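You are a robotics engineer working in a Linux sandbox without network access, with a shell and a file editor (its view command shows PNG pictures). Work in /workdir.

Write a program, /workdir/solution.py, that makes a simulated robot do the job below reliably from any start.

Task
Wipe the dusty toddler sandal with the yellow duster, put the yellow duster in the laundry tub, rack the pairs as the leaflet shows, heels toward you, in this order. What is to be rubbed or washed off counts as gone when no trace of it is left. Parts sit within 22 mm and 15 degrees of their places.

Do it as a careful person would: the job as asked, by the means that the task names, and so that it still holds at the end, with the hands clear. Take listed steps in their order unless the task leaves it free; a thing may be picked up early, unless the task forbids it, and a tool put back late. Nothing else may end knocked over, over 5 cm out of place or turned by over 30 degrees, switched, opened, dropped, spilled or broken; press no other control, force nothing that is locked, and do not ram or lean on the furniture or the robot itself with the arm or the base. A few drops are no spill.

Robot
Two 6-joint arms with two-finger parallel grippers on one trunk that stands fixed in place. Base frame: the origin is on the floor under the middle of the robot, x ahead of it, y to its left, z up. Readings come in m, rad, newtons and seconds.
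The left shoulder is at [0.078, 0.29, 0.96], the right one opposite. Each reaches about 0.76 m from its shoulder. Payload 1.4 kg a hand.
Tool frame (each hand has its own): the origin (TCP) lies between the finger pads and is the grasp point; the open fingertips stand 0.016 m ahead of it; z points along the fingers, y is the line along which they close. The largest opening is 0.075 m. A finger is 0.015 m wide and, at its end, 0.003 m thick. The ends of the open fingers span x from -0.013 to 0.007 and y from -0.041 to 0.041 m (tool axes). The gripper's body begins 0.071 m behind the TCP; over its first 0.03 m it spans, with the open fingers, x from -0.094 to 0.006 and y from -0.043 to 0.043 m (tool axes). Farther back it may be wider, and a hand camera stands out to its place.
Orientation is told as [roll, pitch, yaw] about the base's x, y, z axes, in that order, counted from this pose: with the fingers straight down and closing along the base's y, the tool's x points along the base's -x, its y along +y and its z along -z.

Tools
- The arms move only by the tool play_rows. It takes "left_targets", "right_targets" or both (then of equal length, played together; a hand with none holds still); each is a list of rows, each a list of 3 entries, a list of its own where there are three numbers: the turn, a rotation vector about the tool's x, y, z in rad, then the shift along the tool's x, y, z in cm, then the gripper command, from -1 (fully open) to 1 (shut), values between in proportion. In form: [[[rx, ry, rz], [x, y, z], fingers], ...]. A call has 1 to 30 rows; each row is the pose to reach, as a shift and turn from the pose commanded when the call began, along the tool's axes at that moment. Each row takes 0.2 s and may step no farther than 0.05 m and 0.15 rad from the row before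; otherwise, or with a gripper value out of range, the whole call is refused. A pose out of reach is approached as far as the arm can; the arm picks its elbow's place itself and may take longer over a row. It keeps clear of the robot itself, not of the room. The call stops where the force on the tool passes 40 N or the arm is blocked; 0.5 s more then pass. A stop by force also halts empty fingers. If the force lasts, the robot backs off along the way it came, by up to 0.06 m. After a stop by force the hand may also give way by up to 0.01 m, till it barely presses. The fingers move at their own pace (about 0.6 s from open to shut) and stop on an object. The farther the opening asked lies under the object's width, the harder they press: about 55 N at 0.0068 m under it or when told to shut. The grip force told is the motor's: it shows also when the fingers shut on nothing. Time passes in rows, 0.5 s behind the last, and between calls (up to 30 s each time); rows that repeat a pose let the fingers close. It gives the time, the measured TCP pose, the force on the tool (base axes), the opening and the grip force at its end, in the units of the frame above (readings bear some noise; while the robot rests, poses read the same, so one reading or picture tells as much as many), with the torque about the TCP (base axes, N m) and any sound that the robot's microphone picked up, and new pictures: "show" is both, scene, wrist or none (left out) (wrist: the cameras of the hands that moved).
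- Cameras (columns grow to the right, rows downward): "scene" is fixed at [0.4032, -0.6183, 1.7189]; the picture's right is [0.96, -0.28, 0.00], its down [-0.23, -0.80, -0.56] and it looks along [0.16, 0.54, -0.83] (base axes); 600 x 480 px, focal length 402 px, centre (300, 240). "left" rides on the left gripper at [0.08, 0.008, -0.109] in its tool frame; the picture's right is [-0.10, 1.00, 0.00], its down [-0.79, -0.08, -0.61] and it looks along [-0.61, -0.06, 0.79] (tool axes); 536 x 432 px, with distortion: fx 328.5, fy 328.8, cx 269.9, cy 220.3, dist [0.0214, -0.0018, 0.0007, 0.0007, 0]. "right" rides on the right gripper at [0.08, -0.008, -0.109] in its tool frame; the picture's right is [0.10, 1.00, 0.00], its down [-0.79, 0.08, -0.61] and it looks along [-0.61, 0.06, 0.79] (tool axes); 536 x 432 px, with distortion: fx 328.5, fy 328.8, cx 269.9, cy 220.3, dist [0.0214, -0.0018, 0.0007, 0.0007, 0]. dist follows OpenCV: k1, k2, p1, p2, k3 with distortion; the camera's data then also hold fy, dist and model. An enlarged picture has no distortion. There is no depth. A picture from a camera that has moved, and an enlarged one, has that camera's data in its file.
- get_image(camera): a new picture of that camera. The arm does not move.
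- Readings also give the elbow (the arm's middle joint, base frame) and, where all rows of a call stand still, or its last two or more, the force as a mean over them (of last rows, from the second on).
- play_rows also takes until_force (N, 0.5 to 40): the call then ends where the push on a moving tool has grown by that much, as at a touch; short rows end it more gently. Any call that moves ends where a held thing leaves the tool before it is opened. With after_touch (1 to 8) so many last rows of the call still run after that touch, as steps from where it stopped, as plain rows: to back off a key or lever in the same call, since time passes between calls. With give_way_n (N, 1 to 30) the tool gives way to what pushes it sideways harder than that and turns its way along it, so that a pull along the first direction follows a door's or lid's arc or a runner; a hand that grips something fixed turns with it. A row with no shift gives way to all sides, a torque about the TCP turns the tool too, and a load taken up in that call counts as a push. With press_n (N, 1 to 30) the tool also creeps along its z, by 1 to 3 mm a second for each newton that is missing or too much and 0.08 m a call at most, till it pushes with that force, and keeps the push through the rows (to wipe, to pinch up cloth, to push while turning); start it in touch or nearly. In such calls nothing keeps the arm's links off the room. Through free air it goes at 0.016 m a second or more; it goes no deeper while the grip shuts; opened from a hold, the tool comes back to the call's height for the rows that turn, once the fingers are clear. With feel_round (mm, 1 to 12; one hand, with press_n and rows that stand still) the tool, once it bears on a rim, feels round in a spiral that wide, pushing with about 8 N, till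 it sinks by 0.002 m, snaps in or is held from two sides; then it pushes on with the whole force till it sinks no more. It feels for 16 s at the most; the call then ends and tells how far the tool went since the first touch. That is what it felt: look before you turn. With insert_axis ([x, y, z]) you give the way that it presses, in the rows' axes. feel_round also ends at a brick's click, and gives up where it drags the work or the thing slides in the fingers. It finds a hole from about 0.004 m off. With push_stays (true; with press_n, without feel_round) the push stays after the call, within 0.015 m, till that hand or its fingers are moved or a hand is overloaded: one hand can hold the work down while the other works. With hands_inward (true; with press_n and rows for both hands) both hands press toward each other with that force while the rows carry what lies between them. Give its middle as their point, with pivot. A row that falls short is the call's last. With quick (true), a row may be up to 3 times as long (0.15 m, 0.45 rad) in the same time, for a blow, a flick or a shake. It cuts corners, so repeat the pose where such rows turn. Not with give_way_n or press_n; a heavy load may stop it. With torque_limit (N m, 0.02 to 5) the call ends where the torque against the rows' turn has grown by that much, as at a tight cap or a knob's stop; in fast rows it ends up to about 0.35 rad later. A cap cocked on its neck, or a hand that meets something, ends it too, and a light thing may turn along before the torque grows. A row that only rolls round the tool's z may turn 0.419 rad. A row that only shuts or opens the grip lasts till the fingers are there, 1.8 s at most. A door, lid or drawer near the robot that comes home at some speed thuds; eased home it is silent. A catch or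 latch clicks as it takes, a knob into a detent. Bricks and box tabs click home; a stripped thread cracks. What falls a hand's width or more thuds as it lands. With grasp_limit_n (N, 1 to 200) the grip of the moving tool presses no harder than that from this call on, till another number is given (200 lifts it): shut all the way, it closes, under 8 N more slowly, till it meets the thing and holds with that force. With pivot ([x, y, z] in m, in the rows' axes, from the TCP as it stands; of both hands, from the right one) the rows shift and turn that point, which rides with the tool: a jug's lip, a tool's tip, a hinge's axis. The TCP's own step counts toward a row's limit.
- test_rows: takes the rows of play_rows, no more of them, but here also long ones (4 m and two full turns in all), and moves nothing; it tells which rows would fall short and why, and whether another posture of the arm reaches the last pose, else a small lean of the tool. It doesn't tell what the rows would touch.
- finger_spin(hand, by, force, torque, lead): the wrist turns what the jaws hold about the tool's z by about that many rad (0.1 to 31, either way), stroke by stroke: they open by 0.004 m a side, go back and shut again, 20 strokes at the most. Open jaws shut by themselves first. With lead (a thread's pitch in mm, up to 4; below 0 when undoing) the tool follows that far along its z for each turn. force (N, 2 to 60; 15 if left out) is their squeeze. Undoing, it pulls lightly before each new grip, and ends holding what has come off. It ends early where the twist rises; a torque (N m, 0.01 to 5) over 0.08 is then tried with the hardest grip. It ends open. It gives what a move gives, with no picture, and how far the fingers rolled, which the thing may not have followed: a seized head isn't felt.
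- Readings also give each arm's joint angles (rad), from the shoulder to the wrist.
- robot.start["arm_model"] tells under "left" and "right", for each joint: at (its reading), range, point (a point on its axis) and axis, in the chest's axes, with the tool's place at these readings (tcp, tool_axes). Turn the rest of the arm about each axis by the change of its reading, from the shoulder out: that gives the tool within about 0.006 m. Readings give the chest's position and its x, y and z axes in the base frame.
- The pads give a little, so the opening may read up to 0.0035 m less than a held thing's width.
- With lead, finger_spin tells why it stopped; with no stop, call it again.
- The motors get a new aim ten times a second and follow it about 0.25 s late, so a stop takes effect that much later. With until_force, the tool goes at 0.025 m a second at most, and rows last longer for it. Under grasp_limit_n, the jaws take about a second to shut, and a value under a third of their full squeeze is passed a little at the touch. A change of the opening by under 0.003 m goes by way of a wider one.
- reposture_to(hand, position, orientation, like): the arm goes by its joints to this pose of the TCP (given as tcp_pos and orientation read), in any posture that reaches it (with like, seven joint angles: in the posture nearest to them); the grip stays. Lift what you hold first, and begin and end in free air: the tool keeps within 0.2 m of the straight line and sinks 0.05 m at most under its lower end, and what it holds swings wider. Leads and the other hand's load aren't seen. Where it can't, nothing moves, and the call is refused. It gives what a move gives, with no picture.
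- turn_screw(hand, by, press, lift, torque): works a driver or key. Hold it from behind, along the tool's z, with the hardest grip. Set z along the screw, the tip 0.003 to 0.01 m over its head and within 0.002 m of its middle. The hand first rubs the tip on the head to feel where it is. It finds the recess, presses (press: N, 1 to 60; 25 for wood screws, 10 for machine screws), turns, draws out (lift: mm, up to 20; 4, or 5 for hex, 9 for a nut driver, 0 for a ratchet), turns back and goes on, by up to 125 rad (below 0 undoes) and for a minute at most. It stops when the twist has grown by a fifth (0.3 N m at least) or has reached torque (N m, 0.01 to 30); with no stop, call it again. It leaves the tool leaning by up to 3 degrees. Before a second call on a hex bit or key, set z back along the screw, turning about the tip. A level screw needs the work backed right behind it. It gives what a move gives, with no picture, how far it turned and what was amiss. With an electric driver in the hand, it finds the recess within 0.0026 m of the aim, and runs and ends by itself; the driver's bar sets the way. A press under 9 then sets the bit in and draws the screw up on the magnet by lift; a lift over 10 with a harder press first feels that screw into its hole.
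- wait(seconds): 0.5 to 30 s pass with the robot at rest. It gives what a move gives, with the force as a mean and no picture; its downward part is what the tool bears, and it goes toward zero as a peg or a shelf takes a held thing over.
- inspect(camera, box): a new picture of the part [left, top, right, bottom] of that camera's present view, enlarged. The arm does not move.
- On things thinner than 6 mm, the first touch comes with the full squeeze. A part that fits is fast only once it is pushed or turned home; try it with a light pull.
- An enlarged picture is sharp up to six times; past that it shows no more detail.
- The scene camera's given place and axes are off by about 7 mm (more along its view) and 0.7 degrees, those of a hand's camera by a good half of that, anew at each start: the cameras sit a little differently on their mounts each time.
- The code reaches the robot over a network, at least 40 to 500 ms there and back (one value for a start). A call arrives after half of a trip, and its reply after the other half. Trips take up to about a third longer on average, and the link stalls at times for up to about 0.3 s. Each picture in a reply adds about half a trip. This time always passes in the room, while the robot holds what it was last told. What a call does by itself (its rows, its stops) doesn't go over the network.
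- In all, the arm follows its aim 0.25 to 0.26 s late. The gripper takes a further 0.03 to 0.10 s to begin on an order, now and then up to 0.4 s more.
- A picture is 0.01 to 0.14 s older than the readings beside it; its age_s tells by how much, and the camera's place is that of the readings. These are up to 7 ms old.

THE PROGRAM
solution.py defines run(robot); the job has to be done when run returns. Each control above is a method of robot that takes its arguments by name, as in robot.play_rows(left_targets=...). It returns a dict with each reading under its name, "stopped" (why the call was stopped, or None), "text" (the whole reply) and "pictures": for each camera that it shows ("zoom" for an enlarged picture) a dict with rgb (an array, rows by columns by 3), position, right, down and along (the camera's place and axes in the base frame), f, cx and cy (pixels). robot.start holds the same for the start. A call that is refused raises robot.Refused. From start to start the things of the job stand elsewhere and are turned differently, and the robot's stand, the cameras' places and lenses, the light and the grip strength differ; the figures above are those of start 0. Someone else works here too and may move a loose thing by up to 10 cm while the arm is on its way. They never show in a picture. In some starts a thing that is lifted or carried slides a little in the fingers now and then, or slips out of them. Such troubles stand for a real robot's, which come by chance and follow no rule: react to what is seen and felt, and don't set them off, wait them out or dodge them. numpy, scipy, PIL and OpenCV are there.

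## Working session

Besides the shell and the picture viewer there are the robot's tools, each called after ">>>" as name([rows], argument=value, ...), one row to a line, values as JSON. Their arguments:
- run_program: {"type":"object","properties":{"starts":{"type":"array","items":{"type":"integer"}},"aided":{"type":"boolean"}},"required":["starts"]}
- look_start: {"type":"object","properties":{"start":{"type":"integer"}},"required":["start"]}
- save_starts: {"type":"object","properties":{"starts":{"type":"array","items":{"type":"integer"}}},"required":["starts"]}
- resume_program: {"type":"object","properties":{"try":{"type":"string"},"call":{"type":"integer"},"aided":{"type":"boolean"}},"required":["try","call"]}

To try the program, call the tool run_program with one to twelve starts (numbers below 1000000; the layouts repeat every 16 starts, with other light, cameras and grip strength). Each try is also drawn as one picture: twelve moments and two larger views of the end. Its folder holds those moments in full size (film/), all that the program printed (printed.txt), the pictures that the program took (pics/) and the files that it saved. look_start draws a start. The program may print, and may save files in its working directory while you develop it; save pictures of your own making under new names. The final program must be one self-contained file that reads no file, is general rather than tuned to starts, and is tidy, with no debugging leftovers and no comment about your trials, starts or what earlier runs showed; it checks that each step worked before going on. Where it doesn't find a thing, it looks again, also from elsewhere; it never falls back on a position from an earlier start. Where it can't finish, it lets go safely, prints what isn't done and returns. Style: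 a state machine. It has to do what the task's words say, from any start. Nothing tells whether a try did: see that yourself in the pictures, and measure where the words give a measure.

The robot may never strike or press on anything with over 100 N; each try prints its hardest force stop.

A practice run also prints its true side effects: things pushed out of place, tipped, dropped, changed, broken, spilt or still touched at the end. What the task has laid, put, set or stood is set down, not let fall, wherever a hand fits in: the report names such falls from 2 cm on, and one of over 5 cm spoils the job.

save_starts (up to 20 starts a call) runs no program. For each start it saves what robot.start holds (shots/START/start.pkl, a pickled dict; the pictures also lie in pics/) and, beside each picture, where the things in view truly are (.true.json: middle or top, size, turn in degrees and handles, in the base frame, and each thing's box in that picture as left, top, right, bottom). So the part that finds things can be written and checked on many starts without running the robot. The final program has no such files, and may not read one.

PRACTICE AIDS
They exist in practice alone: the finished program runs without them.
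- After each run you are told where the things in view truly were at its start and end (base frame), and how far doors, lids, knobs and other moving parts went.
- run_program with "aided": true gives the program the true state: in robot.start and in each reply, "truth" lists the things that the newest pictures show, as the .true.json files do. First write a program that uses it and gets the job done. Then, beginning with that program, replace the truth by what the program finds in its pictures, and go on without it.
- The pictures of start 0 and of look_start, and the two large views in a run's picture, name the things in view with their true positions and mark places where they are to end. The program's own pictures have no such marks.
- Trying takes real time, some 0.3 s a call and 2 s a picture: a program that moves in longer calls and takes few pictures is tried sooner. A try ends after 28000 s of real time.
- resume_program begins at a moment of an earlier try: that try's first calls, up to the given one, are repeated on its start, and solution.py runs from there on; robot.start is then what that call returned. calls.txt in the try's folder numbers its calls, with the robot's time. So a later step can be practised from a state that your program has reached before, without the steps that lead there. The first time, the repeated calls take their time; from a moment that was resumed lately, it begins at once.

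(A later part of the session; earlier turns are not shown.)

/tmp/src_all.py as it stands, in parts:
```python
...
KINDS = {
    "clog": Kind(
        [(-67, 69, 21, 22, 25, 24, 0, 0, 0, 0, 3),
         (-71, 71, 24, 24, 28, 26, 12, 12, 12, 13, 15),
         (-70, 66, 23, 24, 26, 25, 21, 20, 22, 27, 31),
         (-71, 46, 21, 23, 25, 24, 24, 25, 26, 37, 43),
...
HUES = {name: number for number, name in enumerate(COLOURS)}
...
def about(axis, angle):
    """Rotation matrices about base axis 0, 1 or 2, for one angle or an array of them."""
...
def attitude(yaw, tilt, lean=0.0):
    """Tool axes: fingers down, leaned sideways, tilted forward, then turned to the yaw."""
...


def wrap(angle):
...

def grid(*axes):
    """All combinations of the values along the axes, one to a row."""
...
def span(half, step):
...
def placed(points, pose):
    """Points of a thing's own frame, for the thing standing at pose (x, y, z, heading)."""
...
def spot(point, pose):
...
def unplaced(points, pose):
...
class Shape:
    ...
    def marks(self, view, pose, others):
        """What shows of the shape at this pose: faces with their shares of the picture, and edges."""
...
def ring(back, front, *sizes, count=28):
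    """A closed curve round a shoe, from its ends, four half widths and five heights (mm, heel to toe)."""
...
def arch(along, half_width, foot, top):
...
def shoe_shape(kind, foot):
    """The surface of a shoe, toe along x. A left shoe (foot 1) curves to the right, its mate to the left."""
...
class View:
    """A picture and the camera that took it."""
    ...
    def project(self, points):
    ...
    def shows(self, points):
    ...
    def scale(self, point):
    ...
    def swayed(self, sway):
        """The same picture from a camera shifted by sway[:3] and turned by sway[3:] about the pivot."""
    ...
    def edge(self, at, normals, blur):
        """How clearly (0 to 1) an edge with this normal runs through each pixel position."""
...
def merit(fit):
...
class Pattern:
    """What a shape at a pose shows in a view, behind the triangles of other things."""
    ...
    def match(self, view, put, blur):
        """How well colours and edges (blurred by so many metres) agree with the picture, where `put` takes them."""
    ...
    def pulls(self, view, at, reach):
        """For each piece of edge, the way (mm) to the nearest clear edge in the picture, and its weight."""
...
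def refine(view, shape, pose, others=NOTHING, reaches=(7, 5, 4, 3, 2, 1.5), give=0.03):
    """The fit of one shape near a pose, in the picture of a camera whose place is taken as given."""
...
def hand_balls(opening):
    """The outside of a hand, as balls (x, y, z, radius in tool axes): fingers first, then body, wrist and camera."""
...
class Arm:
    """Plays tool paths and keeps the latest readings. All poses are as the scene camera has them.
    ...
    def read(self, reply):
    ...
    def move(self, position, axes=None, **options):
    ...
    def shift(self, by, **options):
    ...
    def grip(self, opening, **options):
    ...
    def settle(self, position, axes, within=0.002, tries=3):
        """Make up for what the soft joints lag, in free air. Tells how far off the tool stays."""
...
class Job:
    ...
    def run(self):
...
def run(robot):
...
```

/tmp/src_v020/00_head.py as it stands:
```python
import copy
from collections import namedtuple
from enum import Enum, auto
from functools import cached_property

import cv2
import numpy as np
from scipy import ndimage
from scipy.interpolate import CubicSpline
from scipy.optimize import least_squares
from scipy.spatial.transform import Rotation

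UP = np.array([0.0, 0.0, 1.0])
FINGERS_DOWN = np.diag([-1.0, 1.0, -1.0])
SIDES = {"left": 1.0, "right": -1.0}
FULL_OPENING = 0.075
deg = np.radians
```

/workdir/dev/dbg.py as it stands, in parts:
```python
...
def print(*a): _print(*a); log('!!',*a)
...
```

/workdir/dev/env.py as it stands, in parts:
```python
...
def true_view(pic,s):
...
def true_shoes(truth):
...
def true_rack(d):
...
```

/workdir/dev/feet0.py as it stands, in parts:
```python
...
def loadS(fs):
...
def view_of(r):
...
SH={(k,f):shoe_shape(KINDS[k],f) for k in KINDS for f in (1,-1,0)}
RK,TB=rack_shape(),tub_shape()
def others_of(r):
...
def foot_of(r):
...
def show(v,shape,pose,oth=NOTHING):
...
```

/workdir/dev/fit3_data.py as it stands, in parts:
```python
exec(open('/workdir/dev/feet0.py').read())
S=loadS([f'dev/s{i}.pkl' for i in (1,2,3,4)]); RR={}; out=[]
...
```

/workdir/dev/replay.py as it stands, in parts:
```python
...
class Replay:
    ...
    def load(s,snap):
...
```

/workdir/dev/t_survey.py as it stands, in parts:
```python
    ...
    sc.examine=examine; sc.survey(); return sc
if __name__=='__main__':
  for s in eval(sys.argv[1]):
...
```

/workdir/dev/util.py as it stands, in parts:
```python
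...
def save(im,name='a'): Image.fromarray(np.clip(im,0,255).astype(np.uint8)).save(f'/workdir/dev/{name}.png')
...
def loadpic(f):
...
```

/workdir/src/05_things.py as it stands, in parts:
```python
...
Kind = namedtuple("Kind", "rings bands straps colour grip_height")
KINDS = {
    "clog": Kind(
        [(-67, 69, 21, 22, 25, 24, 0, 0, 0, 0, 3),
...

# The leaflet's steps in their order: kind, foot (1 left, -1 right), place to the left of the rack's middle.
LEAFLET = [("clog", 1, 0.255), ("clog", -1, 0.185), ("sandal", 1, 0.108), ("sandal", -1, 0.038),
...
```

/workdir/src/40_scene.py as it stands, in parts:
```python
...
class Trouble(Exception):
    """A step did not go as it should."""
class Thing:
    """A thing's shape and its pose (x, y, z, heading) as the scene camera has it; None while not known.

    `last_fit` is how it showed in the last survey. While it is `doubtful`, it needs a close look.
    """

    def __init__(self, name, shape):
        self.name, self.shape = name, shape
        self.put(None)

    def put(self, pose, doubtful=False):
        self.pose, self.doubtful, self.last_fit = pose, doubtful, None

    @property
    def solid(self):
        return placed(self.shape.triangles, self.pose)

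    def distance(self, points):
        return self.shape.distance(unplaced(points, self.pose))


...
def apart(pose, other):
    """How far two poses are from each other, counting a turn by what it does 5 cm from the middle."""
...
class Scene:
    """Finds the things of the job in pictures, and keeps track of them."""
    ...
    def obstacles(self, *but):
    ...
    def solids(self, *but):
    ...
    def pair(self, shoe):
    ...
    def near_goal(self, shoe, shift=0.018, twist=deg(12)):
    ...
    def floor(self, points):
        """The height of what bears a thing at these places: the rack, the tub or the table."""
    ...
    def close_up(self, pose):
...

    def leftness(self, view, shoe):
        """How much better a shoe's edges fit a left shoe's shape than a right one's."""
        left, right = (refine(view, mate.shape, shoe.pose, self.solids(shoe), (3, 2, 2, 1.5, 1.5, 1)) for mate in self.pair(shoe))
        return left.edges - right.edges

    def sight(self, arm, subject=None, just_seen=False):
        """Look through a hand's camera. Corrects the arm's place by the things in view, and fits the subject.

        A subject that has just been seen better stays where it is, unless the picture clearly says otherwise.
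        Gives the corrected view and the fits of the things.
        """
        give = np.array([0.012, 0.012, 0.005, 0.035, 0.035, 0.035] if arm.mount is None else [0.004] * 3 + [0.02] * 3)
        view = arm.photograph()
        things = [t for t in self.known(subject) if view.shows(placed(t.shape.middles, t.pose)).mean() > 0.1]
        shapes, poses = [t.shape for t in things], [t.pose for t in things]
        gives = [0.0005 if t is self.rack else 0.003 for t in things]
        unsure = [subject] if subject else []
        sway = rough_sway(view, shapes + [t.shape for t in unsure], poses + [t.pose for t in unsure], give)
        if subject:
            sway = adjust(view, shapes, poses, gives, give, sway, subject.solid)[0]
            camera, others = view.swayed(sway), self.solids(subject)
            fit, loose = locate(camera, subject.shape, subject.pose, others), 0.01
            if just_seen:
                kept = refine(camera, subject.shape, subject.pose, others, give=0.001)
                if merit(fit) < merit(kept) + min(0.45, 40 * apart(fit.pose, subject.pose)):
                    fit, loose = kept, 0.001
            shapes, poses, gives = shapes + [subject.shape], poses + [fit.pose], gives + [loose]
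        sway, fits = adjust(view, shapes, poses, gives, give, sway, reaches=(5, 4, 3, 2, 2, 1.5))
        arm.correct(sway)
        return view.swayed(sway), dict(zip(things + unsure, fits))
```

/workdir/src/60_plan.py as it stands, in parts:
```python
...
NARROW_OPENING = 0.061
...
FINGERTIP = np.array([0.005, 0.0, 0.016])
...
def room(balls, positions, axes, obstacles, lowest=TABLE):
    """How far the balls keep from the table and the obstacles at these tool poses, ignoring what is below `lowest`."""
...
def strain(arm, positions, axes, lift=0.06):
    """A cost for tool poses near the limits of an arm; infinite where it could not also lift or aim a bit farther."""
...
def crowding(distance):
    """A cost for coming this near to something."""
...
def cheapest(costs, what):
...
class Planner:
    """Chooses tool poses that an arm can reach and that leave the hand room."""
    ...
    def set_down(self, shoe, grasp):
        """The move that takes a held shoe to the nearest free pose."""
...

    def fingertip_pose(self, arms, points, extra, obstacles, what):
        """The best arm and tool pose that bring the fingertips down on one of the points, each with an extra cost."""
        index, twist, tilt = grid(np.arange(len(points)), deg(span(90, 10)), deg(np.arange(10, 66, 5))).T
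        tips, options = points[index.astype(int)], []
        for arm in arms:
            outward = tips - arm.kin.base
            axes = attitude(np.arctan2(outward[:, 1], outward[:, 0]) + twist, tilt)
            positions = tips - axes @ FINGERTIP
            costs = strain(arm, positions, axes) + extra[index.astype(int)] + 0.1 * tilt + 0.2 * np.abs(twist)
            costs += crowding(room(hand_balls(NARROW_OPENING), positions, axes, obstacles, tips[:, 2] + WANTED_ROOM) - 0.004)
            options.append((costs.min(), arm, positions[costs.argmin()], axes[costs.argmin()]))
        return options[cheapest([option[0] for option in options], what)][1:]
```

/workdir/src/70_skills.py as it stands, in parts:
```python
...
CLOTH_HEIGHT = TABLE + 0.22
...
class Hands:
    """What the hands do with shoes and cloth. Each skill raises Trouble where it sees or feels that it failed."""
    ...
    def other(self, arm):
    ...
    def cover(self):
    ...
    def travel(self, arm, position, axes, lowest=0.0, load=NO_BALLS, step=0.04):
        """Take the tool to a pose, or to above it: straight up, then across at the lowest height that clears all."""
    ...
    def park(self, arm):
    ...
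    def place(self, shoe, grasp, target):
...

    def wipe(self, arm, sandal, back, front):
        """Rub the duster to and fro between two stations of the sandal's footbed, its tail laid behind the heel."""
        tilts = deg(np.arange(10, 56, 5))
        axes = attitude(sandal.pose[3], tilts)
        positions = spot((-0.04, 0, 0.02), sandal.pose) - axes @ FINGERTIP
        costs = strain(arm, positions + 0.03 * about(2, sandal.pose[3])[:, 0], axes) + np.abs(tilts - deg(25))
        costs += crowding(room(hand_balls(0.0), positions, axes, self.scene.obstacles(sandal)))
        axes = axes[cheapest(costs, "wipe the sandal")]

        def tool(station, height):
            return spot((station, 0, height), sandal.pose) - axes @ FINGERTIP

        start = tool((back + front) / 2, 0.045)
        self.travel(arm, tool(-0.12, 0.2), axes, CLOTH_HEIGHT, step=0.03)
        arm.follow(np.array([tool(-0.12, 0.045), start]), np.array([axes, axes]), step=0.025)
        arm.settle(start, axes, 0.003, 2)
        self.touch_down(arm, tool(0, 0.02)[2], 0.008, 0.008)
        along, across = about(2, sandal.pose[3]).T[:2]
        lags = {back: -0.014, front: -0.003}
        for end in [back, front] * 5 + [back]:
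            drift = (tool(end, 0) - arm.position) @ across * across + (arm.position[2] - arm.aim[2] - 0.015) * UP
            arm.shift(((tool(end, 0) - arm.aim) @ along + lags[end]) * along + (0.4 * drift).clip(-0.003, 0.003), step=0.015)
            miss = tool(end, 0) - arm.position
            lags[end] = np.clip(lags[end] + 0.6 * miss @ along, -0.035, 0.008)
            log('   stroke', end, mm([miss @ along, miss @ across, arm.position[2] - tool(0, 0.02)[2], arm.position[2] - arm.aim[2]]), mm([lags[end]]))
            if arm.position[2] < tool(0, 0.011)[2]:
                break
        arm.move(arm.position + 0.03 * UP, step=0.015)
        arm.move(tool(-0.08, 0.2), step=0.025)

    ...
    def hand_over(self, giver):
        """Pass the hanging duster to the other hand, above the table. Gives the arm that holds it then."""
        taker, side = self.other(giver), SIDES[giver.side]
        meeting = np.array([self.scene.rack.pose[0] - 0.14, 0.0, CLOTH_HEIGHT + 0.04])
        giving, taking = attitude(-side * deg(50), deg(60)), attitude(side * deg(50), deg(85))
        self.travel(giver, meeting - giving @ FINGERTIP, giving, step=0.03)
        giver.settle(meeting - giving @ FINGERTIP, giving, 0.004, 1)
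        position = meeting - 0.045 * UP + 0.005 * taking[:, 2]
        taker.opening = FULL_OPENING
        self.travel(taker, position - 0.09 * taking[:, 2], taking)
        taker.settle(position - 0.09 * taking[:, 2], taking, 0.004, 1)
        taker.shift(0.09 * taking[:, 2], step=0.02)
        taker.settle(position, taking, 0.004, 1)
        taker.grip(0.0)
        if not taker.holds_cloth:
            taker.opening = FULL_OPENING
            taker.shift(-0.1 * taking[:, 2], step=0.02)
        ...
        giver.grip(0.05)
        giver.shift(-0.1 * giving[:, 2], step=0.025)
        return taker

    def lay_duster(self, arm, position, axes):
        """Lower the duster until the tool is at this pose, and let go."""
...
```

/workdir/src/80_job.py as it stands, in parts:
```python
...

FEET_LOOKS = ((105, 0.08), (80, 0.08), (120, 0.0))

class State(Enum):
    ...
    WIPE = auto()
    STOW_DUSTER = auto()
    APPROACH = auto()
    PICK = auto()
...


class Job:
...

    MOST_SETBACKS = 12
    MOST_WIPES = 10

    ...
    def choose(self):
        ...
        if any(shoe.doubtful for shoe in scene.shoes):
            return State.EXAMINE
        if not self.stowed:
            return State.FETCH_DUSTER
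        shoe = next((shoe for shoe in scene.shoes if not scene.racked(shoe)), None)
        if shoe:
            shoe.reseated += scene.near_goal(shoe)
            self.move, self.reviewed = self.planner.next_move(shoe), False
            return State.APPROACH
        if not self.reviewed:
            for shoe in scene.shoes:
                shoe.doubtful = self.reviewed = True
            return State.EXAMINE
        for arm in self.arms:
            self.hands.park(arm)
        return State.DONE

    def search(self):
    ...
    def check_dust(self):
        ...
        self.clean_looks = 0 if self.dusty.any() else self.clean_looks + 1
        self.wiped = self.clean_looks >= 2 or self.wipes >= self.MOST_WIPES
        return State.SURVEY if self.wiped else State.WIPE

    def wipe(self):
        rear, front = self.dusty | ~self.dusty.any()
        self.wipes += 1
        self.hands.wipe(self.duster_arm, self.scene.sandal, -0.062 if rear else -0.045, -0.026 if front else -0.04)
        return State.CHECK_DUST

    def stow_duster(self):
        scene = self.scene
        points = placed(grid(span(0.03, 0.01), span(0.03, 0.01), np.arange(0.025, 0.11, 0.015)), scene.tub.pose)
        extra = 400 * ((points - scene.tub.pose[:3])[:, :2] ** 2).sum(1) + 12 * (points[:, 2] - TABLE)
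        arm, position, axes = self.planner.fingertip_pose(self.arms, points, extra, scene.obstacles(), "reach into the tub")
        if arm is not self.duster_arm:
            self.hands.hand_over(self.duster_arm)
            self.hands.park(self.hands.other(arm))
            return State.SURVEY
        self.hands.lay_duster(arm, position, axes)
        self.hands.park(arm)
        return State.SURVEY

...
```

```bash
cd /workdir && cat > dev/fit3.py <<'E'
exec(open('/workdir/dev/feet0.py').read())
import multiprocessing as mp
INIT=dict(KINDS)
INIT['trainer']=KINDS['trainer']._replace(rings=[(-72,67,21,20,24,20,1,0,0,1,8),(-74,74,22.5,21.5,26,23,9,8,7,8,11),(-72,72,21,20,24.5,21.5,22,21,16,12,15),(-71,65,20,20,22,19,38,36,32,26,28),(-70,27,19,19,18,12,57,50,48,46,45),(-69,-9,17,20,18,15,65,57,53,55,60),(-62,-12,12,15,13,11,69,61,56,58,63)],bands=["white","white","blue","blue","blue","blue","black"])
INIT['slip-on']=KINDS['slip-on']._replace(rings=[(-71,68,21,19,24,19,1,0,0,1,6),(-73,72,22,20,24.5,22,14,16,12,10,13),(-70,66,20,19,22,19,30,28,25,22,24),(-69,34,18,18,17,13,46,43,38,34,36),(-67,9,16,18,15,12,52,46,43,41,42),(-63,5,13,14.5,12,9,54,48,45,43,44)],bands=["black","red","red","red","red","black"])
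KN=np.linspace(-.075,.075,6); NB=12
def pack(k): return np.r_[np.ravel(INIT[k].rings),np.ravel(INIT[k].straps),[.3,.2,1.2,1.1,-1,-2.1]*2].astype(float)
def unpack(k,v):
    n=len(INIT[k].rings)*11; return INIT[k]._replace(rings=v[:n].reshape(-1,11),straps=v[n:-NB].reshape(-1,2,4))
def verts(k,v,foot):
    K=unpack(k,v); R=np.array([ring(*x) for x in K.rings]); P=[np.concatenate([R,R[-1:]*[1,0,1]]).reshape(-1,3)]
    for a,c in K.straps: P+=[arch(*a),arch(*c)]
    P=np.vstack(P); w=P[:,2]/0.05; P[:,1]+=foot*((1-w)*CubicSpline(KN,v[-12:-6])(P[:,0])+w*CubicSpline(KN,v[-6:])(P[:,0]))/1000; return P
def build(k,v,foot):
    S=shoe_shape(unpack(k,v),0); S.points=verts(k,v,foot); c=S.points[S.faces]
    S.middles=c.mean(1); S.normals=np.cross(c[:,2]-c[:,0],c[:,3]-c[:,1])/2; S.triangles=np.vstack([c[:,:3],c[:,[0,2,3]]]); return S
def light(pic):
    View.colour_likeness,f=(lambda s:np.zeros((len(HUES),1,1))),View.colour_likeness
    v=View(pic); View.colour_likeness=f; return v
def items():
    I=[dict(file=r['file'],eye=r['eye'],axes=r['axes'],hidden=r['hidden'],shoes=r['shoes'],rack=r['rack'],w=1.0) for r in pickle.load(open('/workdir/dev/fit3_data.pkl','rb'))]
    D=load()
    for s in D:
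        TS=true_shoes([t for t,c in D[s]['shoes']])
        for (t,c),me in zip(D[s]['shoes'],TS):
            v=true_view(c,s); f=f'/tmp/cu_{len(I)}.pkl'; pickle.dump(c,open(f,'wb'))
            I.append(dict(file=f,eye=v.eye,axes=v.axes,hidden=None,shoes=[(*o,o is me,o is me) for o in TS],rack=true_rack(D[s]),w=2.0))
    return I
def view_item(it):
    v=light(pickle.load(open(it['file'],'rb')) if it['file'].endswith('pkl') else loadpic(it['file'])); v.eye,v.axes=it['eye'],it['axes']
    v.hidden=np.unpackbits(it['hidden']).reshape(v.rgb.shape[:2]) if it['hidden'] is not None else np.zeros(v.rgb.shape[:2],np.uint8)
    v.pivot=[s for s in it['shoes'] if s[4]][0][2][:3]; return v
def work(a):
    it,x,R=a; v0=view_item(it); cam=v0.swayed(x[:6]); cams=[v0.swayed(x[:6]+1e-4*u) for u in np.eye(6)]; free=np.eye(4)[[0,1,3]]
    poses=[s[2]+d@free for s,d in zip(it['shoes'],x[6:].reshape(-1,3))]+[it['rack']]; shapes=[SHP[s[0],s[1] or 1] for s in it['shoes']]+[RK]
    sol=[placed(s.triangles,p) for s,p in zip(shapes,poses)]; n=len(x); H=np.zeros((N+n,N+n)); b=np.zeros(N+n); sc=[]
    for i,(sh,p) in enumerate(zip(shapes,poses)):
        rack=sh is RK
        if not rack and not it['shoes'][i][3] or cam.shows(placed(sh.middles,p)).mean()<0.15: continue
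        E=sh.marks(cam,p,np.vstack(sol[:i]+sol[i+1:]))[2]
        if len(E)<15: continue
        pt=Pattern.__new__(Pattern); ends=cam.project(placed(sh.points,p))[0][E]; run=ends[:,1]-ends[:,0]; pt.lengths=np.linalg.norm(run,axis=1)+1e-6; pt.normals=run[:,::-1]*[-1,1]/pt.lengths[:,None]
        P=sh.points[E].mean(1); W=placed(P,p); pt.scale=np.median(cam.scale(W)); at=cam.project(W)[0]; ways,wt=pt.pulls(cam,at,R)
        J=[((np.array([c.project(W)[0] for c in cams])-at)*pt.normals).sum(2)*1e7/pt.scale]; idx=[N+np.arange(6)]
        if not rack:
            k,foot,_,_,subj=it['shoes'][i]; wt=wt*it['w']*(1 if subj else 0.6*min(1,pt.scale/1300))
            J.append(((cam.project(placed(P,p+1e-4*free))[0]-at)*pt.normals).sum(2)*1e7/pt.scale); idx.append(N+6+3*i+np.arange(3))
            J.append(((cam.project(placed(P+DP[k,foot][:,E].mean(2)*0.1,p))[0]-at)*pt.normals).sum(2)*1e4/pt.scale); idx.append(OFF[k]+np.arange(len(par[k])))
            if subj: sc.append((k,it['w'],cam.edge(at,pt.normals,0.0007*pt.scale)@pt.lengths/pt.lengths.sum()))
        J=np.vstack(J); idx=np.concatenate(idx); H[np.ix_(idx,idx)]+=(J*wt)@J.T; b[idx]+=(J*wt)@ways
    st=np.r_[[0.004]*3+[0.015]*3 if it['w']==1 else [0.001]*3+[0.001]*3,[.0003,.0003,.006]*len(it['shoes'])]**-2.0
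    H[N:,N:]+=np.diag(st); b[N:]-=st*x; K=np.linalg.solve(H[N:,N:],np.c_[H[N:,:N],b[N:]])
    return (H[:N,:N]-H[:N,N:]@K[:,:N]).astype(np.float32),b[:N]-H[:N,N:]@K[:,N],K,sc
if __name__=='__main__' and len(sys.argv)>1:
    I=items(); par={k:pack(k) for k in INIT}; p0={k:par[k].copy() for k in par}; X=[np.zeros(6+3*len(it['shoes'])) for it in I]
    if sys.argv[1]=='go': par,X=pickle.load(open('/workdir/dev/fit3.pkl','rb'))
    OFF={}; N=0
    for k in par: OFF[k]=N; N+=len(par[k])
    for R in eval(sys.argv[2]):
        SHP={(k,g):build(k,par[k],g) for k in par for g in(1,-1)}
        DP={(k,g):np.array([verts(k,par[k]+0.1*u,g)-SHP[k,g].points for u in np.eye(len(par[k]))])*10 for k,g in SHP}
        H=np.zeros((N,N)); b=np.zeros(N); Ks=[]; SC=[]
        with mp.Pool(2) as pool:
            for h,bb,K,sc in pool.imap(work,[(it,x,R) for it,x in zip(I,X)],8): H+=h; b+=bb; Ks.append(K); SC+=sc
        for k in par:
            i=OFF[k]+np.arange(len(par[k])); sig=np.full(len(i),0.7); sig[6:10]=0.05; sig[-NB:]=1.5; H[i,i]+=sig**-2+0.5; b[i]-=(par[k]-p0[k])/sig**2
        d=np.linalg.solve(H,b)*1.3
        for k in par: par[k]+=d[OFF[k]:OFF[k]+len(par[k])]
        X=[x+K[:,-1]-K[:,:-1]@d for x,K in zip(X,Ks)]
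        print(R,[[round(float(np.mean([s for kk,ww,s in SC if kk==k and ww==w])),3) for k in par] for w in(1,2)],np.abs(d).max().round(2),flush=True)
        pickle.dump((par,X),open('/workdir/dev/fit3.pkl','wb'))
    for k in par: K=unpack(k,par[k]); print(k,np.round(K.rings).astype(int).tolist(),np.round(K.straps).astype(int).tolist(),par[k][-12:].round(1))
E
OMP_NUM_THREADS=1 timeout 570 python3 dev/fit3.py new "[3,3,3,2.5,2.5,2.5,2,2,2,2]"
```

```text
multiprocessing.pool.RemoteTraceback: 
"""
Traceback (most recent call last):
  File "/workdir/dev/fit3.py", line 49, in work
    if subj: sc.append((k,it['w'],cam.edge(at,pt.normals,0.0007*pt.scale)@pt.lengths/pt.lengths.sum()))
                                  ~~~~~~~~^^^^^^^^^^^^^^^^^^^^^^^^^^^^^^^
  File "/tmp/src_all.py", line 440, in edge
    xx, xy, yy = np.moveaxis(cv2.remap(self.slopes[level], at.astype(np.float32), None, cv2.INTER_LINEAR), -1, 0)
                             ~~~~~~~~~^^^^^^^^^^^^^^^^^^^^^^^^^^^^^^^^^^^^^^^^^^^^^^^^^^^^^^^^^^^^^^^^^^^
cv2.error: OpenCV(4.12.0) /io/opencv/modules/imgproc/src/imgwarp.cpp:1821: error: (-215:Assertion failed) ((map1.type() == CV_32FC2 || map1.type() == CV_16SC2) && map2.empty()) || (map1.type() == CV_32FC1 && map2.type() == CV_32FC1) in function 'remap'

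"""

The above exception was the direct cause of the following exception:

Traceback (most recent call last):
  File "/workdir/dev/fit3.py", line 64, in <module>
    for h,bb,K,sc in pool.imap(work,[(it,x,R) for it,x in zip(I,X)],8): H+=h; b+=bb; Ks.append(K); SC+=sc
                     ~~~~~~~~~^^^^^^^^^^^^^^^^^^^^^^^^^^^^^^^^^^^^^^^^
cv2.error: OpenCV(4.12.0) /io/opencv/modules/imgproc/src/imgwarp.cpp:1821: error: (-215:Assertion failed) ((map1.type() == CV_32FC2 || map1.type() == CV_16SC2) && map2.empty()) || (map1.type() == CV_32FC1 && map2.type() == CV_32FC1) in function 'remap'
```

```bash
cd /workdir && sed -i 's/cam.edge(at,pt.normals,0.0007\*pt.scale)@/cam.edge(at[None],pt.normals,0.0007*pt.scale)[0]@/' dev/fit3.py && time OMP_NUM_THREADS=1 timeout 570 python3 dev/fit3.py new "[3,3,3,2.5,2.5,2.5,2,2,2,2]"
```

```text
3 [[0.762, 0.691, 0.611, 0.703], [0.79, 0.767, 0.64, 0.676]] 1.23
3 [[0.78, 0.71, 0.655, 0.74], [0.798, 0.773, 0.685, 0.699]] 0.71
3 [[0.787, 0.717, 0.68, 0.765], [0.798, 0.777, 0.712, 0.724]] 0.58
2.5 [[0.793, 0.723, 0.695, 0.779], [0.799, 0.779, 0.732, 0.743]] 0.34
2.5 [[0.795, 0.726, 0.705, 0.787], [0.801, 0.78, 0.741, 0.758]] 0.28
2.5 [[0.797, 0.727, 0.713, 0.792], [0.801, 0.78, 0.748, 0.767]] 0.24
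2 [[0.798, 0.728, 0.718, 0.795], [0.801, 0.781, 0.753, 0.774]] 0.17
2 [[0.798, 0.728, 0.721, 0.797], [0.802, 0.78, 0.754, 0.777]] 0.13
2 [[0.799, 0.729, 0.723, 0.798], [0.801, 0.78, 0.757, 0.779]] 0.19
2 [[0.8, 0.728, 0.724, 0.799], [0.802, 0.779, 0.758, 0.781]] 0.23
clog [[-67, 70, 22, 22, 26, 24, 0, 0, 0, 0, 4], [-71, 71, 24, 25, 28, 26, 11, 12, 12, 13, 15], [-70, 66, 23, 24, 27, 26, 21, 20, 22, 27, 31], [-71, 46, 21, 23, 25, 24, 25, 25, 27, 37, 43], [-68, 24, 21, 23, 22, 20, 25, 26, 25, 33, 49]] [] [ 0.6  0.1  0.9  1.  -1.2 -2.4  0.3  1.3  2.   0.7 -1.1 -2.7]
sandal [[-69, 69, 22, 21, 26, 25, 0, 0, 0, 0, 3], [-73, 72, 22, 22, 28, 24, 5, 6, 6, 6, 8], [-72, 72, 23, 23, 27, 26, 14, 15, 12, 10, 15], [-72, 70, 22, 22, 25, 23, 17, 17, 14, 12, 15]] [[[6, 25, 12, 47], [25, 29, 12, 44]], [[33, 28, 13, 37], [50, 26, 13, 33]]] [ 0.2  0.3  1.2  1.3 -0.8 -2.3  0.3  0.1  1.   0.9 -1.3 -1.8]
trainer [[-71, 67, 23, 20, 24, 20, 1, 0, 0, 1, 8], [-74, 73, 24, 22, 25, 23, 9, 8, 7, 9, 12], [-71, 72, 22, 19, 24, 23, 25, 22, 16, 11, 15], [-71, 65, 21, 19, 22, 20, 38, 36, 32, 26, 27], [-68, 27, 20, 18, 18, 12, 57, 50, 48, 46, 45], [-66, -9, 18, 19, 18, 15, 65, 58, 54, 56, 60], [-61, -12, 14, 17, 14, 12, 70, 60, 55, 58, 65]] [] [ 0.3  0.3  1.1  1.  -1.1 -1.9  0.2  0.4  1.2  1.6  0.1 -2. ]
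slip-on [[-70, 68, 22, 19, 24, 20, 1, 0, 0, 1, 7], [-73, 72, 22, 20, 24, 22, 14, 18, 13, 11, 13], [-70, 66, 21, 19, 21, 20, 30, 28, 25, 22, 23], [-69, 34, 18, 18, 17, 13, 46, 43, 38, 34, 36], [-67, 9, 16, 18, 15, 12, 52, 46, 43, 41, 41], [-63, 7, 15, 16, 13, 11, 54, 46, 44, 41, 41]] [] [ 0.3  0.3  1.1  1.  -1.2 -2.   0.1  0.3  1.2  0.9 -0.5 -2.2]
real	5m18.015s
user	9m41.109s
sys	0m8.481s
```

```bash
cd /workdir && cat > /tmp/t.py <<'E'
sys_argv=__import__('sys').argv; __name__='x'
exec(open('/workdir/dev/fit3.py').read())
par,X=pickle.load(open('/workdir/dev/fit3.pkl','rb'))
S=[r for r in loadS(['dev/s3.pkl','dev/s4.pkl']) if foot_of(r)]
def variant(k,rnd):
    K=unpack(k,par[k]); return K._replace(rings=np.round(K.rings/rnd)*rnd,straps=np.round(K.straps))
rows=[]
for k in sys_argv[1:]:
    V={'exact':[build(k,par[k],f) for f in(1,-1)],'int':[shoe_shape(variant(k,1),f) for f in(1,-1)],'tenth':[shoe_shape(variant(k,.1),f) for f in(1,-1)]}
    res={n:[] for n in V}; ims=[]
    for r in [r for r in S if k in r['name']]:
        v=view_of(r); oth=others_of(r); foot=foot_of(r); e=unplaced(r['eye'],r['fit'][0])
        for n,(a,b) in V.items():
            F=[refine(v,s,r['fit'][0],oth,(4,3,2,2,1.5,1.5,1)) for s in(a,b)]
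            res[n].append((100*foot*(F[0].edges-F[1].edges),np.degrees(np.arctan2(e[2],-e[0]))))
        if len(res[n])%9==1: ims.append(show(v,V['int'][foot<0],F[foot<0].pose))
    rows.append(np.hstack(ims[:8]))
    for n in V:
        a=np.array(res[n]); print(k,n,*[f"[{lo}-{hi}] {a[m,0].mean():.1f}+-{a[m,0].std():.1f} min{a[m,0].min():.1f}" for lo,hi in((70,85),(85,97),(97,125)) for m in[(a[:,1]>lo)&(a[:,1]<=hi)] if m.any()])
save(np.vstack(rows),'m'+sys_argv[1])
E
export OMP_NUM_THREADS=1; python3 /tmp/t.py trainer clog & python3 /tmp/t.py slip-on sandal; wait; python3 -c "
from PIL import Image; import numpy as np
Image.fromarray(np.vstack([np.array(Image.open('/workdir/dev/mtrainer.png')),np.array(Image.open('/workdir/dev/mslip-on.png'))])).resize((1120,1330)).save('/workdir/dev/a.png')"
```

```text
slip-on exact [70-85] 7.1+-2.4 min3.1 [85-97] 8.2+-4.6 min-1.1 [97-125] 7.0+-3.9 min-0.0
slip-on int [70-85] 7.3+-2.6 min3.1 [85-97] 8.4+-4.0 min2.3 [97-125] 7.3+-3.7 min-1.5
slip-on tenth [70-85] 7.3+-2.3 min3.3 [85-97] 8.7+-4.4 min0.1 [97-125] 7.3+-3.6 min1.8
sandal exact [70-85] 11.1+-1.7 min8.4 [85-97] 12.2+-1.3 min9.6 [97-125] 12.2+-2.4 min5.8
sandal int [70-85] 11.4+-2.1 min8.0 [85-97] 11.7+-1.6 min8.2 [97-125] 11.4+-2.1 min5.2
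sandal tenth [70-85] 10.4+-1.7 min7.3 [85-97] 11.8+-1.6 min9.2 [97-125] 12.4+-2.1 min7.7
trainer exact [70-85] 3.8+-3.5 min-1.9 [85-97] 7.8+-3.2 min3.7 [97-125] 4.0+-4.0 min-4.4
trainer int [70-85] 5.1+-3.8 min-4.0 [85-97] 6.7+-2.8 min2.8 [97-125] 5.3+-4.7 min-5.9
trainer tenth [70-85] 4.6+-3.7 min-3.9 [85-97] 5.8+-2.5 min2.2 [97-125] 4.7+-4.4 min-6.2
clog exact [70-85] 5.4+-2.6 min0.9 [85-97] 9.8+-2.9 min6.3 [97-125] 9.1+-2.8 min1.4
clog int [70-85] 4.6+-2.4 min0.2 [85-97] 10.4+-2.3 min6.5 [97-125] 9.9+-3.0 min2.0
clog tenth [70-85] 4.6+-2.4 min-0.1 [85-97] 9.4+-2.9 min6.1 [97-125] 9.3+-2.9 min1.9
```

View /workdir/dev/a.png

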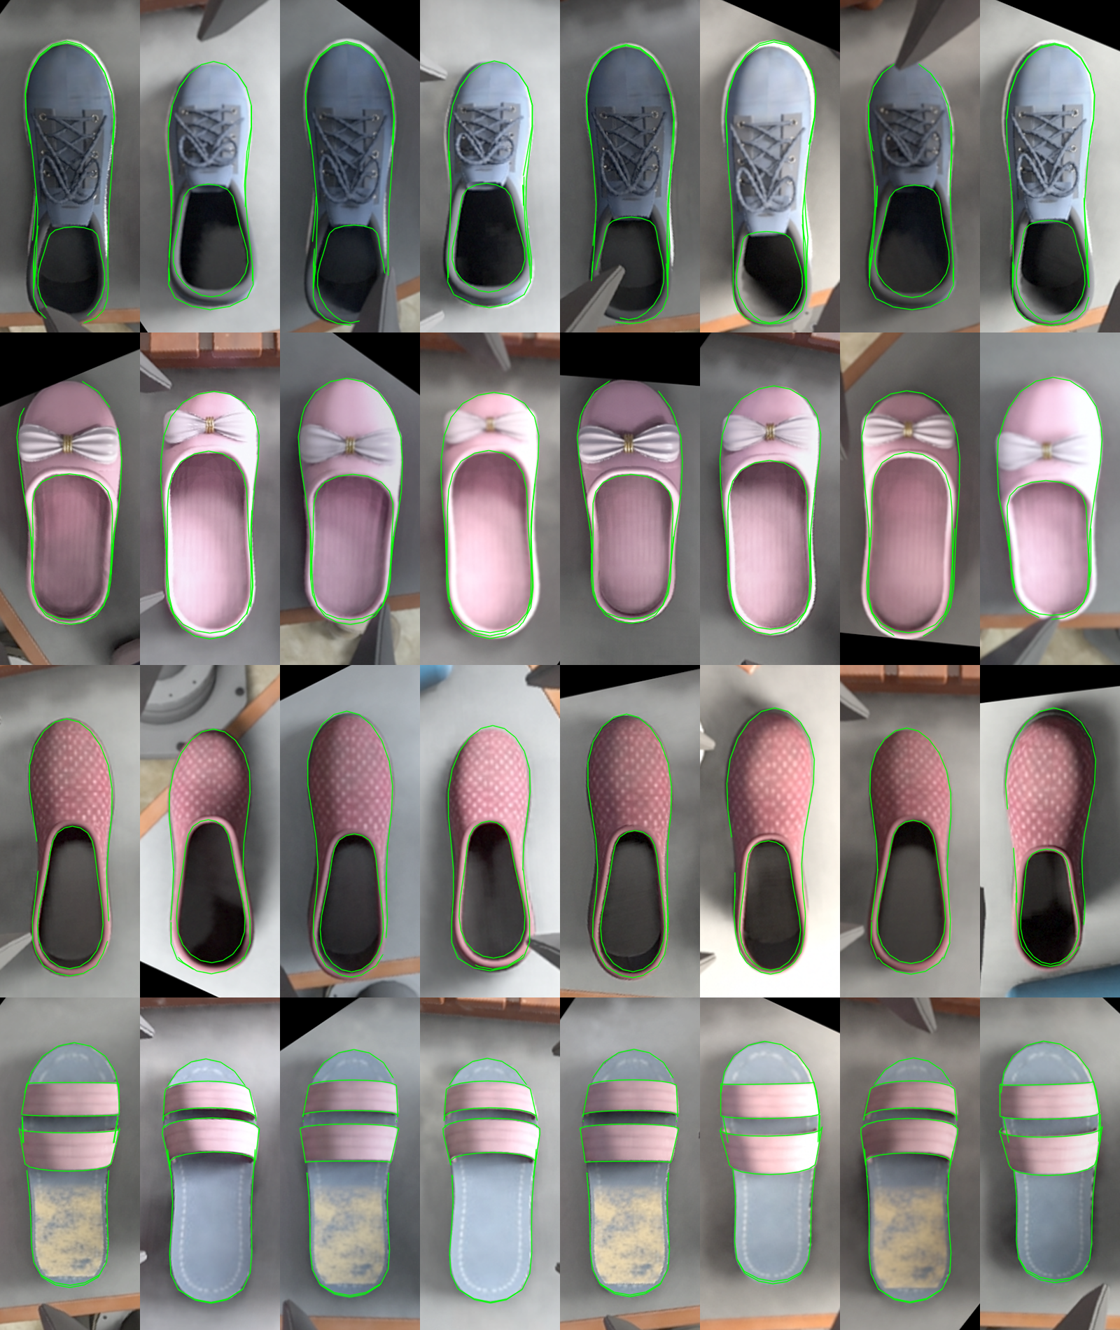

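```bash
cd /workdir && python3 - <<'E'
import pickle,numpy as np,re
__name__='x'
exec(open('/workdir/dev/fit3.py').read())
par,X=pickle.load(open('/workdir/dev/fit3.pkl','rb'))
s=open('/workdir/src/05_things.py').read()
i=s.index('KINDS = {'); j=s.index('# The leaflet')
out='KINDS = {\n'
for k in par:
    K=unpack(k,par[k]); rings=[tuple(int(x) for x in np.round(r)) for r in K.rings]; straps=[tuple(tuple(int(x) for x in np.round(a)) for a in st) for st in K.straps]
    out+=f'    "{k}": Kind(\n        ['+',\n         '.join(map(str,rings))+'],\n        '+str(K.bands).replace("'",'"')+(',\n        ' if straps else ', ')+f'{straps}, "{K.colour}", {K.grip_height}),\n'
open('/workdir/src/05_things.py','w').write(s[:i]+out+'}\n\n'+s[j:])
E
cat > /tmp/t.py <<'E'
exec(open('/workdir/dev/feet0.py').read())
S=[r for r in loadS(['dev/s3.pkl','dev/s4.pkl']) if foot_of(r)]
def best(v,pt,pose,G,blur):
    P=np.c_[placed(G[:,:3],pose),pose[3]+G[:,3]]
    return (v.edge(v.project(placed(pt.points,P))[0],pt.normals,blur*pt.scale)@pt.lengths/pt.lengths.sum()).max()
G1=grid(span(.002,.001),span(.003,.0005),[0],span(.05,.01)); G2=grid(span(.002,.001),span(.003,.0005),span(.004,.004),span(.05,.01))
for k in sys.argv[1:]:
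    res={}
    for r in [r for r in S if k in r['name']]:
        v=view_of(r); oth=others_of(r); foot=foot_of(r); e=unplaced(r['eye'],r['fit'][0]); el=np.degrees(np.arctan2(e[2],-e[0]))
        pose=refine(v,SH[k,0],r['fit'][0],oth).pose
        own=[Pattern(v,SH[k,f],pose,oth) for f in(1,-1)]
        same=[]
        for f in(1,-1):
            p=Pattern(v,SH[k,0],pose,oth); c=CubicSpline(np.linspace(-0.075,0.075,6),np.array([0.3,0.2,1.2,1.1,-1.0,-2.1])/1000); p.points=p.points.copy(); p.points[:,1]+=f*c(p.points[:,0]); same.append(p)
        for n,pts,G,blur in(('own',own,G1,.0007),('same',same,G1,.0007),('samez',same,G2,.0007),('same.4',same,G1,.0004),('samez.4',same,G2,.0004),('same1',same,G1,.001)):
            res.setdefault(n,[]).append((100*foot*(best(v,pts[0],pose,G,blur)-best(v,pts[1],pose,G,blur)),el))
    for n in res:
        a=np.array(res[n]); print(k,n,*[f"[{lo}-{hi}] {a[m,0].mean():.1f}+-{a[m,0].std():.1f} min{a[m,0].min():.1f}" for lo,hi in((70,85),(85,97),(97,125)) for m in[(a[:,1]>lo)&(a[:,1]<=hi)] if m.any()])
E
export OMP_NUM_THREADS=1; python3 /tmp/t.py trainer clog >/tmp/o1 & python3 /tmp/t.py slip-on sandal >/tmp/o2; wait; cat /tmp/o1 /tmp/o2
```

```text
trainer own [70-85] 6.4+-2.6 min0.5 [85-97] 4.2+-2.3 min1.3 [97-125] 6.9+-2.4 min1.2
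trainer same [70-85] 6.7+-2.4 min1.8 [85-97] 3.8+-2.6 min0.7 [97-125] 7.1+-2.5 min0.7
trainer samez [70-85] 6.1+-2.0 min2.5 [85-97] 4.9+-1.8 min2.6 [97-125] 7.2+-2.1 min2.4
trainer same.4 [70-85] 7.8+-2.9 min1.2 [85-97] 4.9+-4.0 min0.6 [97-125] 7.9+-3.0 min0.9
trainer samez.4 [70-85] 7.0+-2.4 min2.6 [85-97] 5.8+-3.4 min2.1 [97-125] 8.0+-2.5 min2.6
trainer same1 [70-85] 5.0+-2.2 min2.0 [85-97] 3.3+-1.7 min1.4 [97-125] 5.9+-2.1 min0.3
clog own [70-85] 4.7+-1.1 min2.3 [85-97] 8.0+-1.5 min5.5 [97-125] 9.0+-2.0 min1.6
clog same [70-85] 4.5+-1.1 min2.7 [85-97] 7.9+-1.3 min5.7 [97-125] 8.9+-2.0 min2.7
clog samez [70-85] 4.4+-1.0 min1.7 [85-97] 7.7+-0.9 min6.3 [97-125] 9.0+-1.7 min4.4
clog same.4 [70-85] 5.0+-1.2 min2.9 [85-97] 8.1+-1.2 min6.1 [97-125] 10.0+-2.2 min2.4
clog samez.4 [70-85] 4.8+-1.2 min1.8 [85-97] 7.9+-0.8 min6.7 [97-125] 10.1+-1.9 min4.0
clog same1 [70-85] 3.6+-0.9 min2.2 [85-97] 6.4+-1.0 min4.7 [97-125] 7.3+-1.7 min2.9
slip-on own [70-85] 7.5+-1.5 min3.7 [85-97] 8.3+-2.1 min1.5 [97-125] 7.6+-2.5 min-3.2
slip-on same [70-85] 7.3+-1.5 min3.8 [85-97] 8.3+-2.4 min0.2 [97-125] 7.6+-2.1 min-0.0
slip-on samez [70-85] 7.0+-1.4 min4.4 [85-97] 8.0+-2.0 min-0.3 [97-125] 7.4+-1.8 min-0.1
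slip-on same.4 [70-85] 9.2+-1.7 min5.2 [85-97] 10.0+-3.1 min0.2 [97-125] 8.9+-2.5 min0.0
slip-on samez.4 [70-85] 8.8+-1.8 min5.3 [85-97] 9.5+-2.4 min-0.4 [97-125] 8.7+-2.0 min0.0
slip-on same1 [70-85] 5.5+-1.3 min2.7 [85-97] 6.3+-1.8 min0.2 [97-125] 6.0+-1.7 min-0.2
sandal own [70-85] 10.1+-1.8 min6.5 [85-97] 10.7+-1.6 min8.4 [97-125] 10.7+-2.5 min5.0
sandal same [70-85] 10.5+-1.3 min6.5 [85-97] 10.7+-1.2 min8.1 [97-125] 10.8+-2.2 min5.4
sandal samez [70-85] 10.4+-1.4 min5.4 [85-97] 10.8+-1.4 min7.9 [97-125] 10.4+-2.0 min6.2
sandal same.4 [70-85] 10.3+-1.2 min6.4 [85-97] 10.9+-1.2 min7.7 [97-125] 11.3+-2.2 min5.5
sandal samez.4 [70-85] 10.2+-1.4 min5.4 [85-97] 11.0+-1.4 min7.8 [97-125] 11.0+-1.8 min7.8
sandal same1 [70-85] 9.9+-1.3 min5.7 [85-97] 9.6+-1.3 min7.6 [97-125] 9.2+-2.2 min4.2
```

```bash
cd /workdir && cat > dev/ed.py <<'E'
def sub(f,a,b,n=1):
    f='/workdir/src/'+f; s=open(f).read(); assert s.count(a)>=1,(f,a); assert n!=1 or s.count(a)==1,(f,a,s.count(a)); open(f,'w').write(s.replace(a,b))
def between(f,a,b,new):
    f='/workdir/src/'+f; s=open(f).read(); i=s.index(a); j=s.index(b,i+1) if b else len(s); open(f,'w').write(s[:i]+new+s[j:])
E
python3 - <<'E'
exec(open('/workdir/dev/ed.py').read())
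between('40_scene.py','    def leftness(','    def sight(','''    def confirm(self, thing, cover):
        """Make sure that a thing is still where it was, if enough of it shows past the arms."""
        self.cover = cover
        fit = refine(self.close_up(thing.pose), thing.shape, thing.pose, self.solids(thing))
        if fit.share > 0.3 and (merit(fit) < 1.1 or apart(fit.pose, thing.pose) > 0.015):
            thing.doubtful = True
            raise Trouble(f"the {thing.name} has moved")

    def leftness(self, view, shoe):
        """How much better a shoe's edges fit a left shoe's shape than a right one's."""
        nudges = grid(span(0.002, 0.001), span(0.003, 0.0005), span(0.004, 0.004), span(0.05, 0.01))
        poses = np.c_[placed(nudges[:, :3], shoe.pose), shoe.pose[3] + nudges[:, 3]]
        left, right = (Pattern(view, mate.shape, shoe.pose, self.solids(shoe)) for mate in self.pair(shoe))
        if not (left.usable and right.usable):
            return 0.0
        left, right = (seen.match(view, lambda points: placed(points, poses), 0.0007)[1].max() for seen in (left, right))
        return left - right

''')
sub('80_job.py','FEET_LOOKS = ((105, 0.08), (80, 0.08), (120, 0.0))','''# The looks that tell a pair apart: the slope of each (degrees), and the lead that settles it by then.
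FEET_LOOKS = ((100, 0.07), (80, 0.07), (110, 0.0))''')
# wiping pose
sub('60_plan.py','    def fingertip_pose(','''    def wiping_pose(self, arms, sandal):
        """The best arm and tool axes for rubbing a sandal's footbed; the first of the arms is preferred."""
        twist, tilt = grid(deg(np.arange(-180, 180, 20)), deg(np.arange(10, 56, 5))).T
        axes, options = attitude(sandal.pose[3] + twist, tilt), []
        positions = spot((-0.04, 0, 0.02), sandal.pose) - axes @ FINGERTIP
        for number, arm in enumerate(arms):
            costs = strain(arm, positions + 0.03 * about(2, sandal.pose[3])[:, 0], axes) + strain(arm, positions, axes, 0.15)
            costs += np.abs(tilt - deg(25)) + 2 * np.abs(twist) + 2 * number
            costs += crowding(room(hand_balls(0.0), positions, axes, self.scene.obstacles(sandal)))
            options.append((costs.min(), arm, axes[costs.argmin()]))
        return options[cheapest([option[0] for option in options], "wipe the sandal")][1:]

    def fingertip_pose(''')
between('70_skills.py','    def wipe(','        def tool(','''    def wipe(self, arm, axes, sandal, back, front):
        """Rub the duster to and fro between two stations of the sandal's footbed, its tail laid behind the heel."""
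''')
between('70_skills.py','    def lay_duster(',None,'''    def lay_duster(self, arm, position, axes, into=None):
        """Lower the duster until the tool is at this pose, and let go."""
        self.travel(arm, position, axes, CLOTH_HEIGHT, step=0.03)
        if into:
            self.scene.confirm(into, self.cover())
        arm.move(position + 0.06 * UP, axes, step=0.015)
        arm.settle(position + 0.06 * UP, axes, 0.005, 1)
        arm.shift(-0.06 * UP, step=0.008)
        arm.grip(NARROW_OPENING)
        arm.move(position + 0.1 * UP - 0.03 * axes[:, 2] * [1, 1, 0], step=0.02)

    def let_go(self, arm):
        """Lower what a hand holds until it rests on whatever is below, and leave it there."""
        lag = arm.position[2] - arm.aim[2]
        while arm.position[2] > self.scene.floor(arm.position[None])[0] + 0.025 and arm.position[2] - arm.aim[2] < lag + 0.02:
            arm.shift(-0.012 * UP, step=0.006)
        arm.grip(max(NARROW_OPENING, arm.width + 0.016))
        arm.shift(0.08 * UP, step=0.015)


''')
between('80_job.py','    MOST_SETBACKS =','    @property\n    def duster_arm','''    MOST_STEPS = 500
    MOST_SETBACKS = 15
    MOST_WIPES = 10

    def __init__(self, robot):
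        self.robot = robot
        self.scene = Scene(robot)
        self.arms = [Arm(robot, side) for side in SIDES]
        self.planner = Planner(self.scene, self.arms)
        self.hands = Hands(self.scene, self.planner, self.arms)
        self.move, self.dusty = None, None
        self.wipes, self.clean_looks = 0, 0
        self.stowed, self.reviewed = False, False

    def run(self):
        state, steps, setbacks = State.RECOVER, 0, 0
        while state is not State.DONE:
            steps += 1
            if steps > self.MOST_STEPS or setbacks > self.MOST_SETBACKS:
                state = State.GIVE_UP
            try:
                state = getattr(self, state.name.lower())()
            except (Trouble, self.robot.Refused) as trouble:
                print(f"{state.name}: {trouble}")
                state, setbacks = State.RECOVER, setbacks + 1
        self.report()

    def report(self):
        undone = ["the sandal is not wiped clean"] * (not self.clean) + ["the duster is not in the tub"] * (not self.stowed)
        undone += [f"the {shoe.name} is not at its place" for shoe in self.scene.shoes if not self.scene.near_goal(shoe)]
        print("Not done: " + "; ".join(undone) if undone else "Done.")

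    @property
    def clean(self):
        return self.clean_looks >= 2

    @property
    def wiped(self):
        return self.clean or self.wipes >= self.MOST_WIPES

''')
sub('80_job.py','''        self.wiped = self.clean_looks >= 2 or self.wipes >= self.MOST_WIPES
''','')
between('80_job.py','    def wipe(self):','    def stow_duster','''    def wipe(self):
        holder, sandal = self.duster_arm, self.scene.sandal
        arm, axes = self.planner.wiping_pose([holder, self.hands.other(holder)], sandal)
        if arm is not holder:
            return State.HAND_OVER
        rear, front = self.dusty | ~self.dusty.any()
        self.wipes += 1
        self.hands.wipe(arm, axes, sandal, -0.062 if rear else -0.045, -0.026 if front else -0.04)
        return State.CHECK_DUST

    def hand_over(self):
        giver = self.duster_arm
        self.hands.hand_over(giver)
        self.hands.park(giver)
        return State.SURVEY

''')
sub('80_job.py','''            self.hands.hand_over(self.duster_arm)
            self.hands.park(self.hands.other(arm))
            return State.SURVEY
        self.hands.lay_duster(arm, position, axes)''','''            return State.HAND_OVER
        self.hands.lay_duster(arm, position, axes, scene.tub)''')
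sub('80_job.py','    STOW_DUSTER = auto()\n','    HAND_OVER = auto()\n    STOW_DUSTER = auto()\n')
sub('70_skills.py','above the table. Gives the arm that holds it then."""','above the table."""')
sub('70_skills.py','        return taker\n','')
sub('80_job.py','''        return State.EXAMINE


def run''','''        return State.EXAMINE

    def give_up(self):
        """Set down what the hands hold and take them away, as far as that can be done."""
        for arm in self.arms:
            with suppress(Trouble, self.robot.Refused):
                if arm.holds_shoe and self.move:
                    self.hands.place(*self.planner.set_down(self.move.shoe, self.move.grasp)[:3])
            with suppress(Trouble, self.robot.Refused):
                if arm not in self.free_arms:
                    self.hands.let_go(arm)
                self.hands.park(arm)
        return State.DONE


def run''')
sub('00_head.py','from collections import namedtuple\n','from collections import namedtuple\nfrom contextlib import suppress\n')
E
cat > dev/x_skipduster.py <<'E'
def setup(job):
    job.clean_looks=2; job.stowed=True
    job.note_duster=lambda: None
E
dev/build.sh dbg; cat > /tmp/t.py <<'E'
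exec(open('/workdir/dev/replay.py').read())
for s in range(12):
  R=Replay(f'runs/021_start{s}'); R.load(R.snaps[-1]); P=R.job.planner; sa=R.scene.shoes[2]
  arm,ax=P.wiping_pose(R.job.arms,sa); print(s,arm.side,np.degrees(np.arccos(-ax[2,2])).round(),np.degrees(wrap(np.arctan2(ax[1,2],ax[0,2])-sa.pose[3])).round())
E
OMP_NUM_THREADS=1 python3 /tmp/t.py
```

```text
1783 solution.py
0 left 25.0 0.0
1 left 25.0 0.0
2 left 25.0 0.0
3 left 25.0 0.0
4 left 25.0 0.0
5 left 25.0 0.0
6 left 25.0 0.0
7 left 25.0 0.0
8 left 25.0 0.0
9 left 25.0 0.0
10 left 25.0 0.0
11 left 25.0 0.0
```

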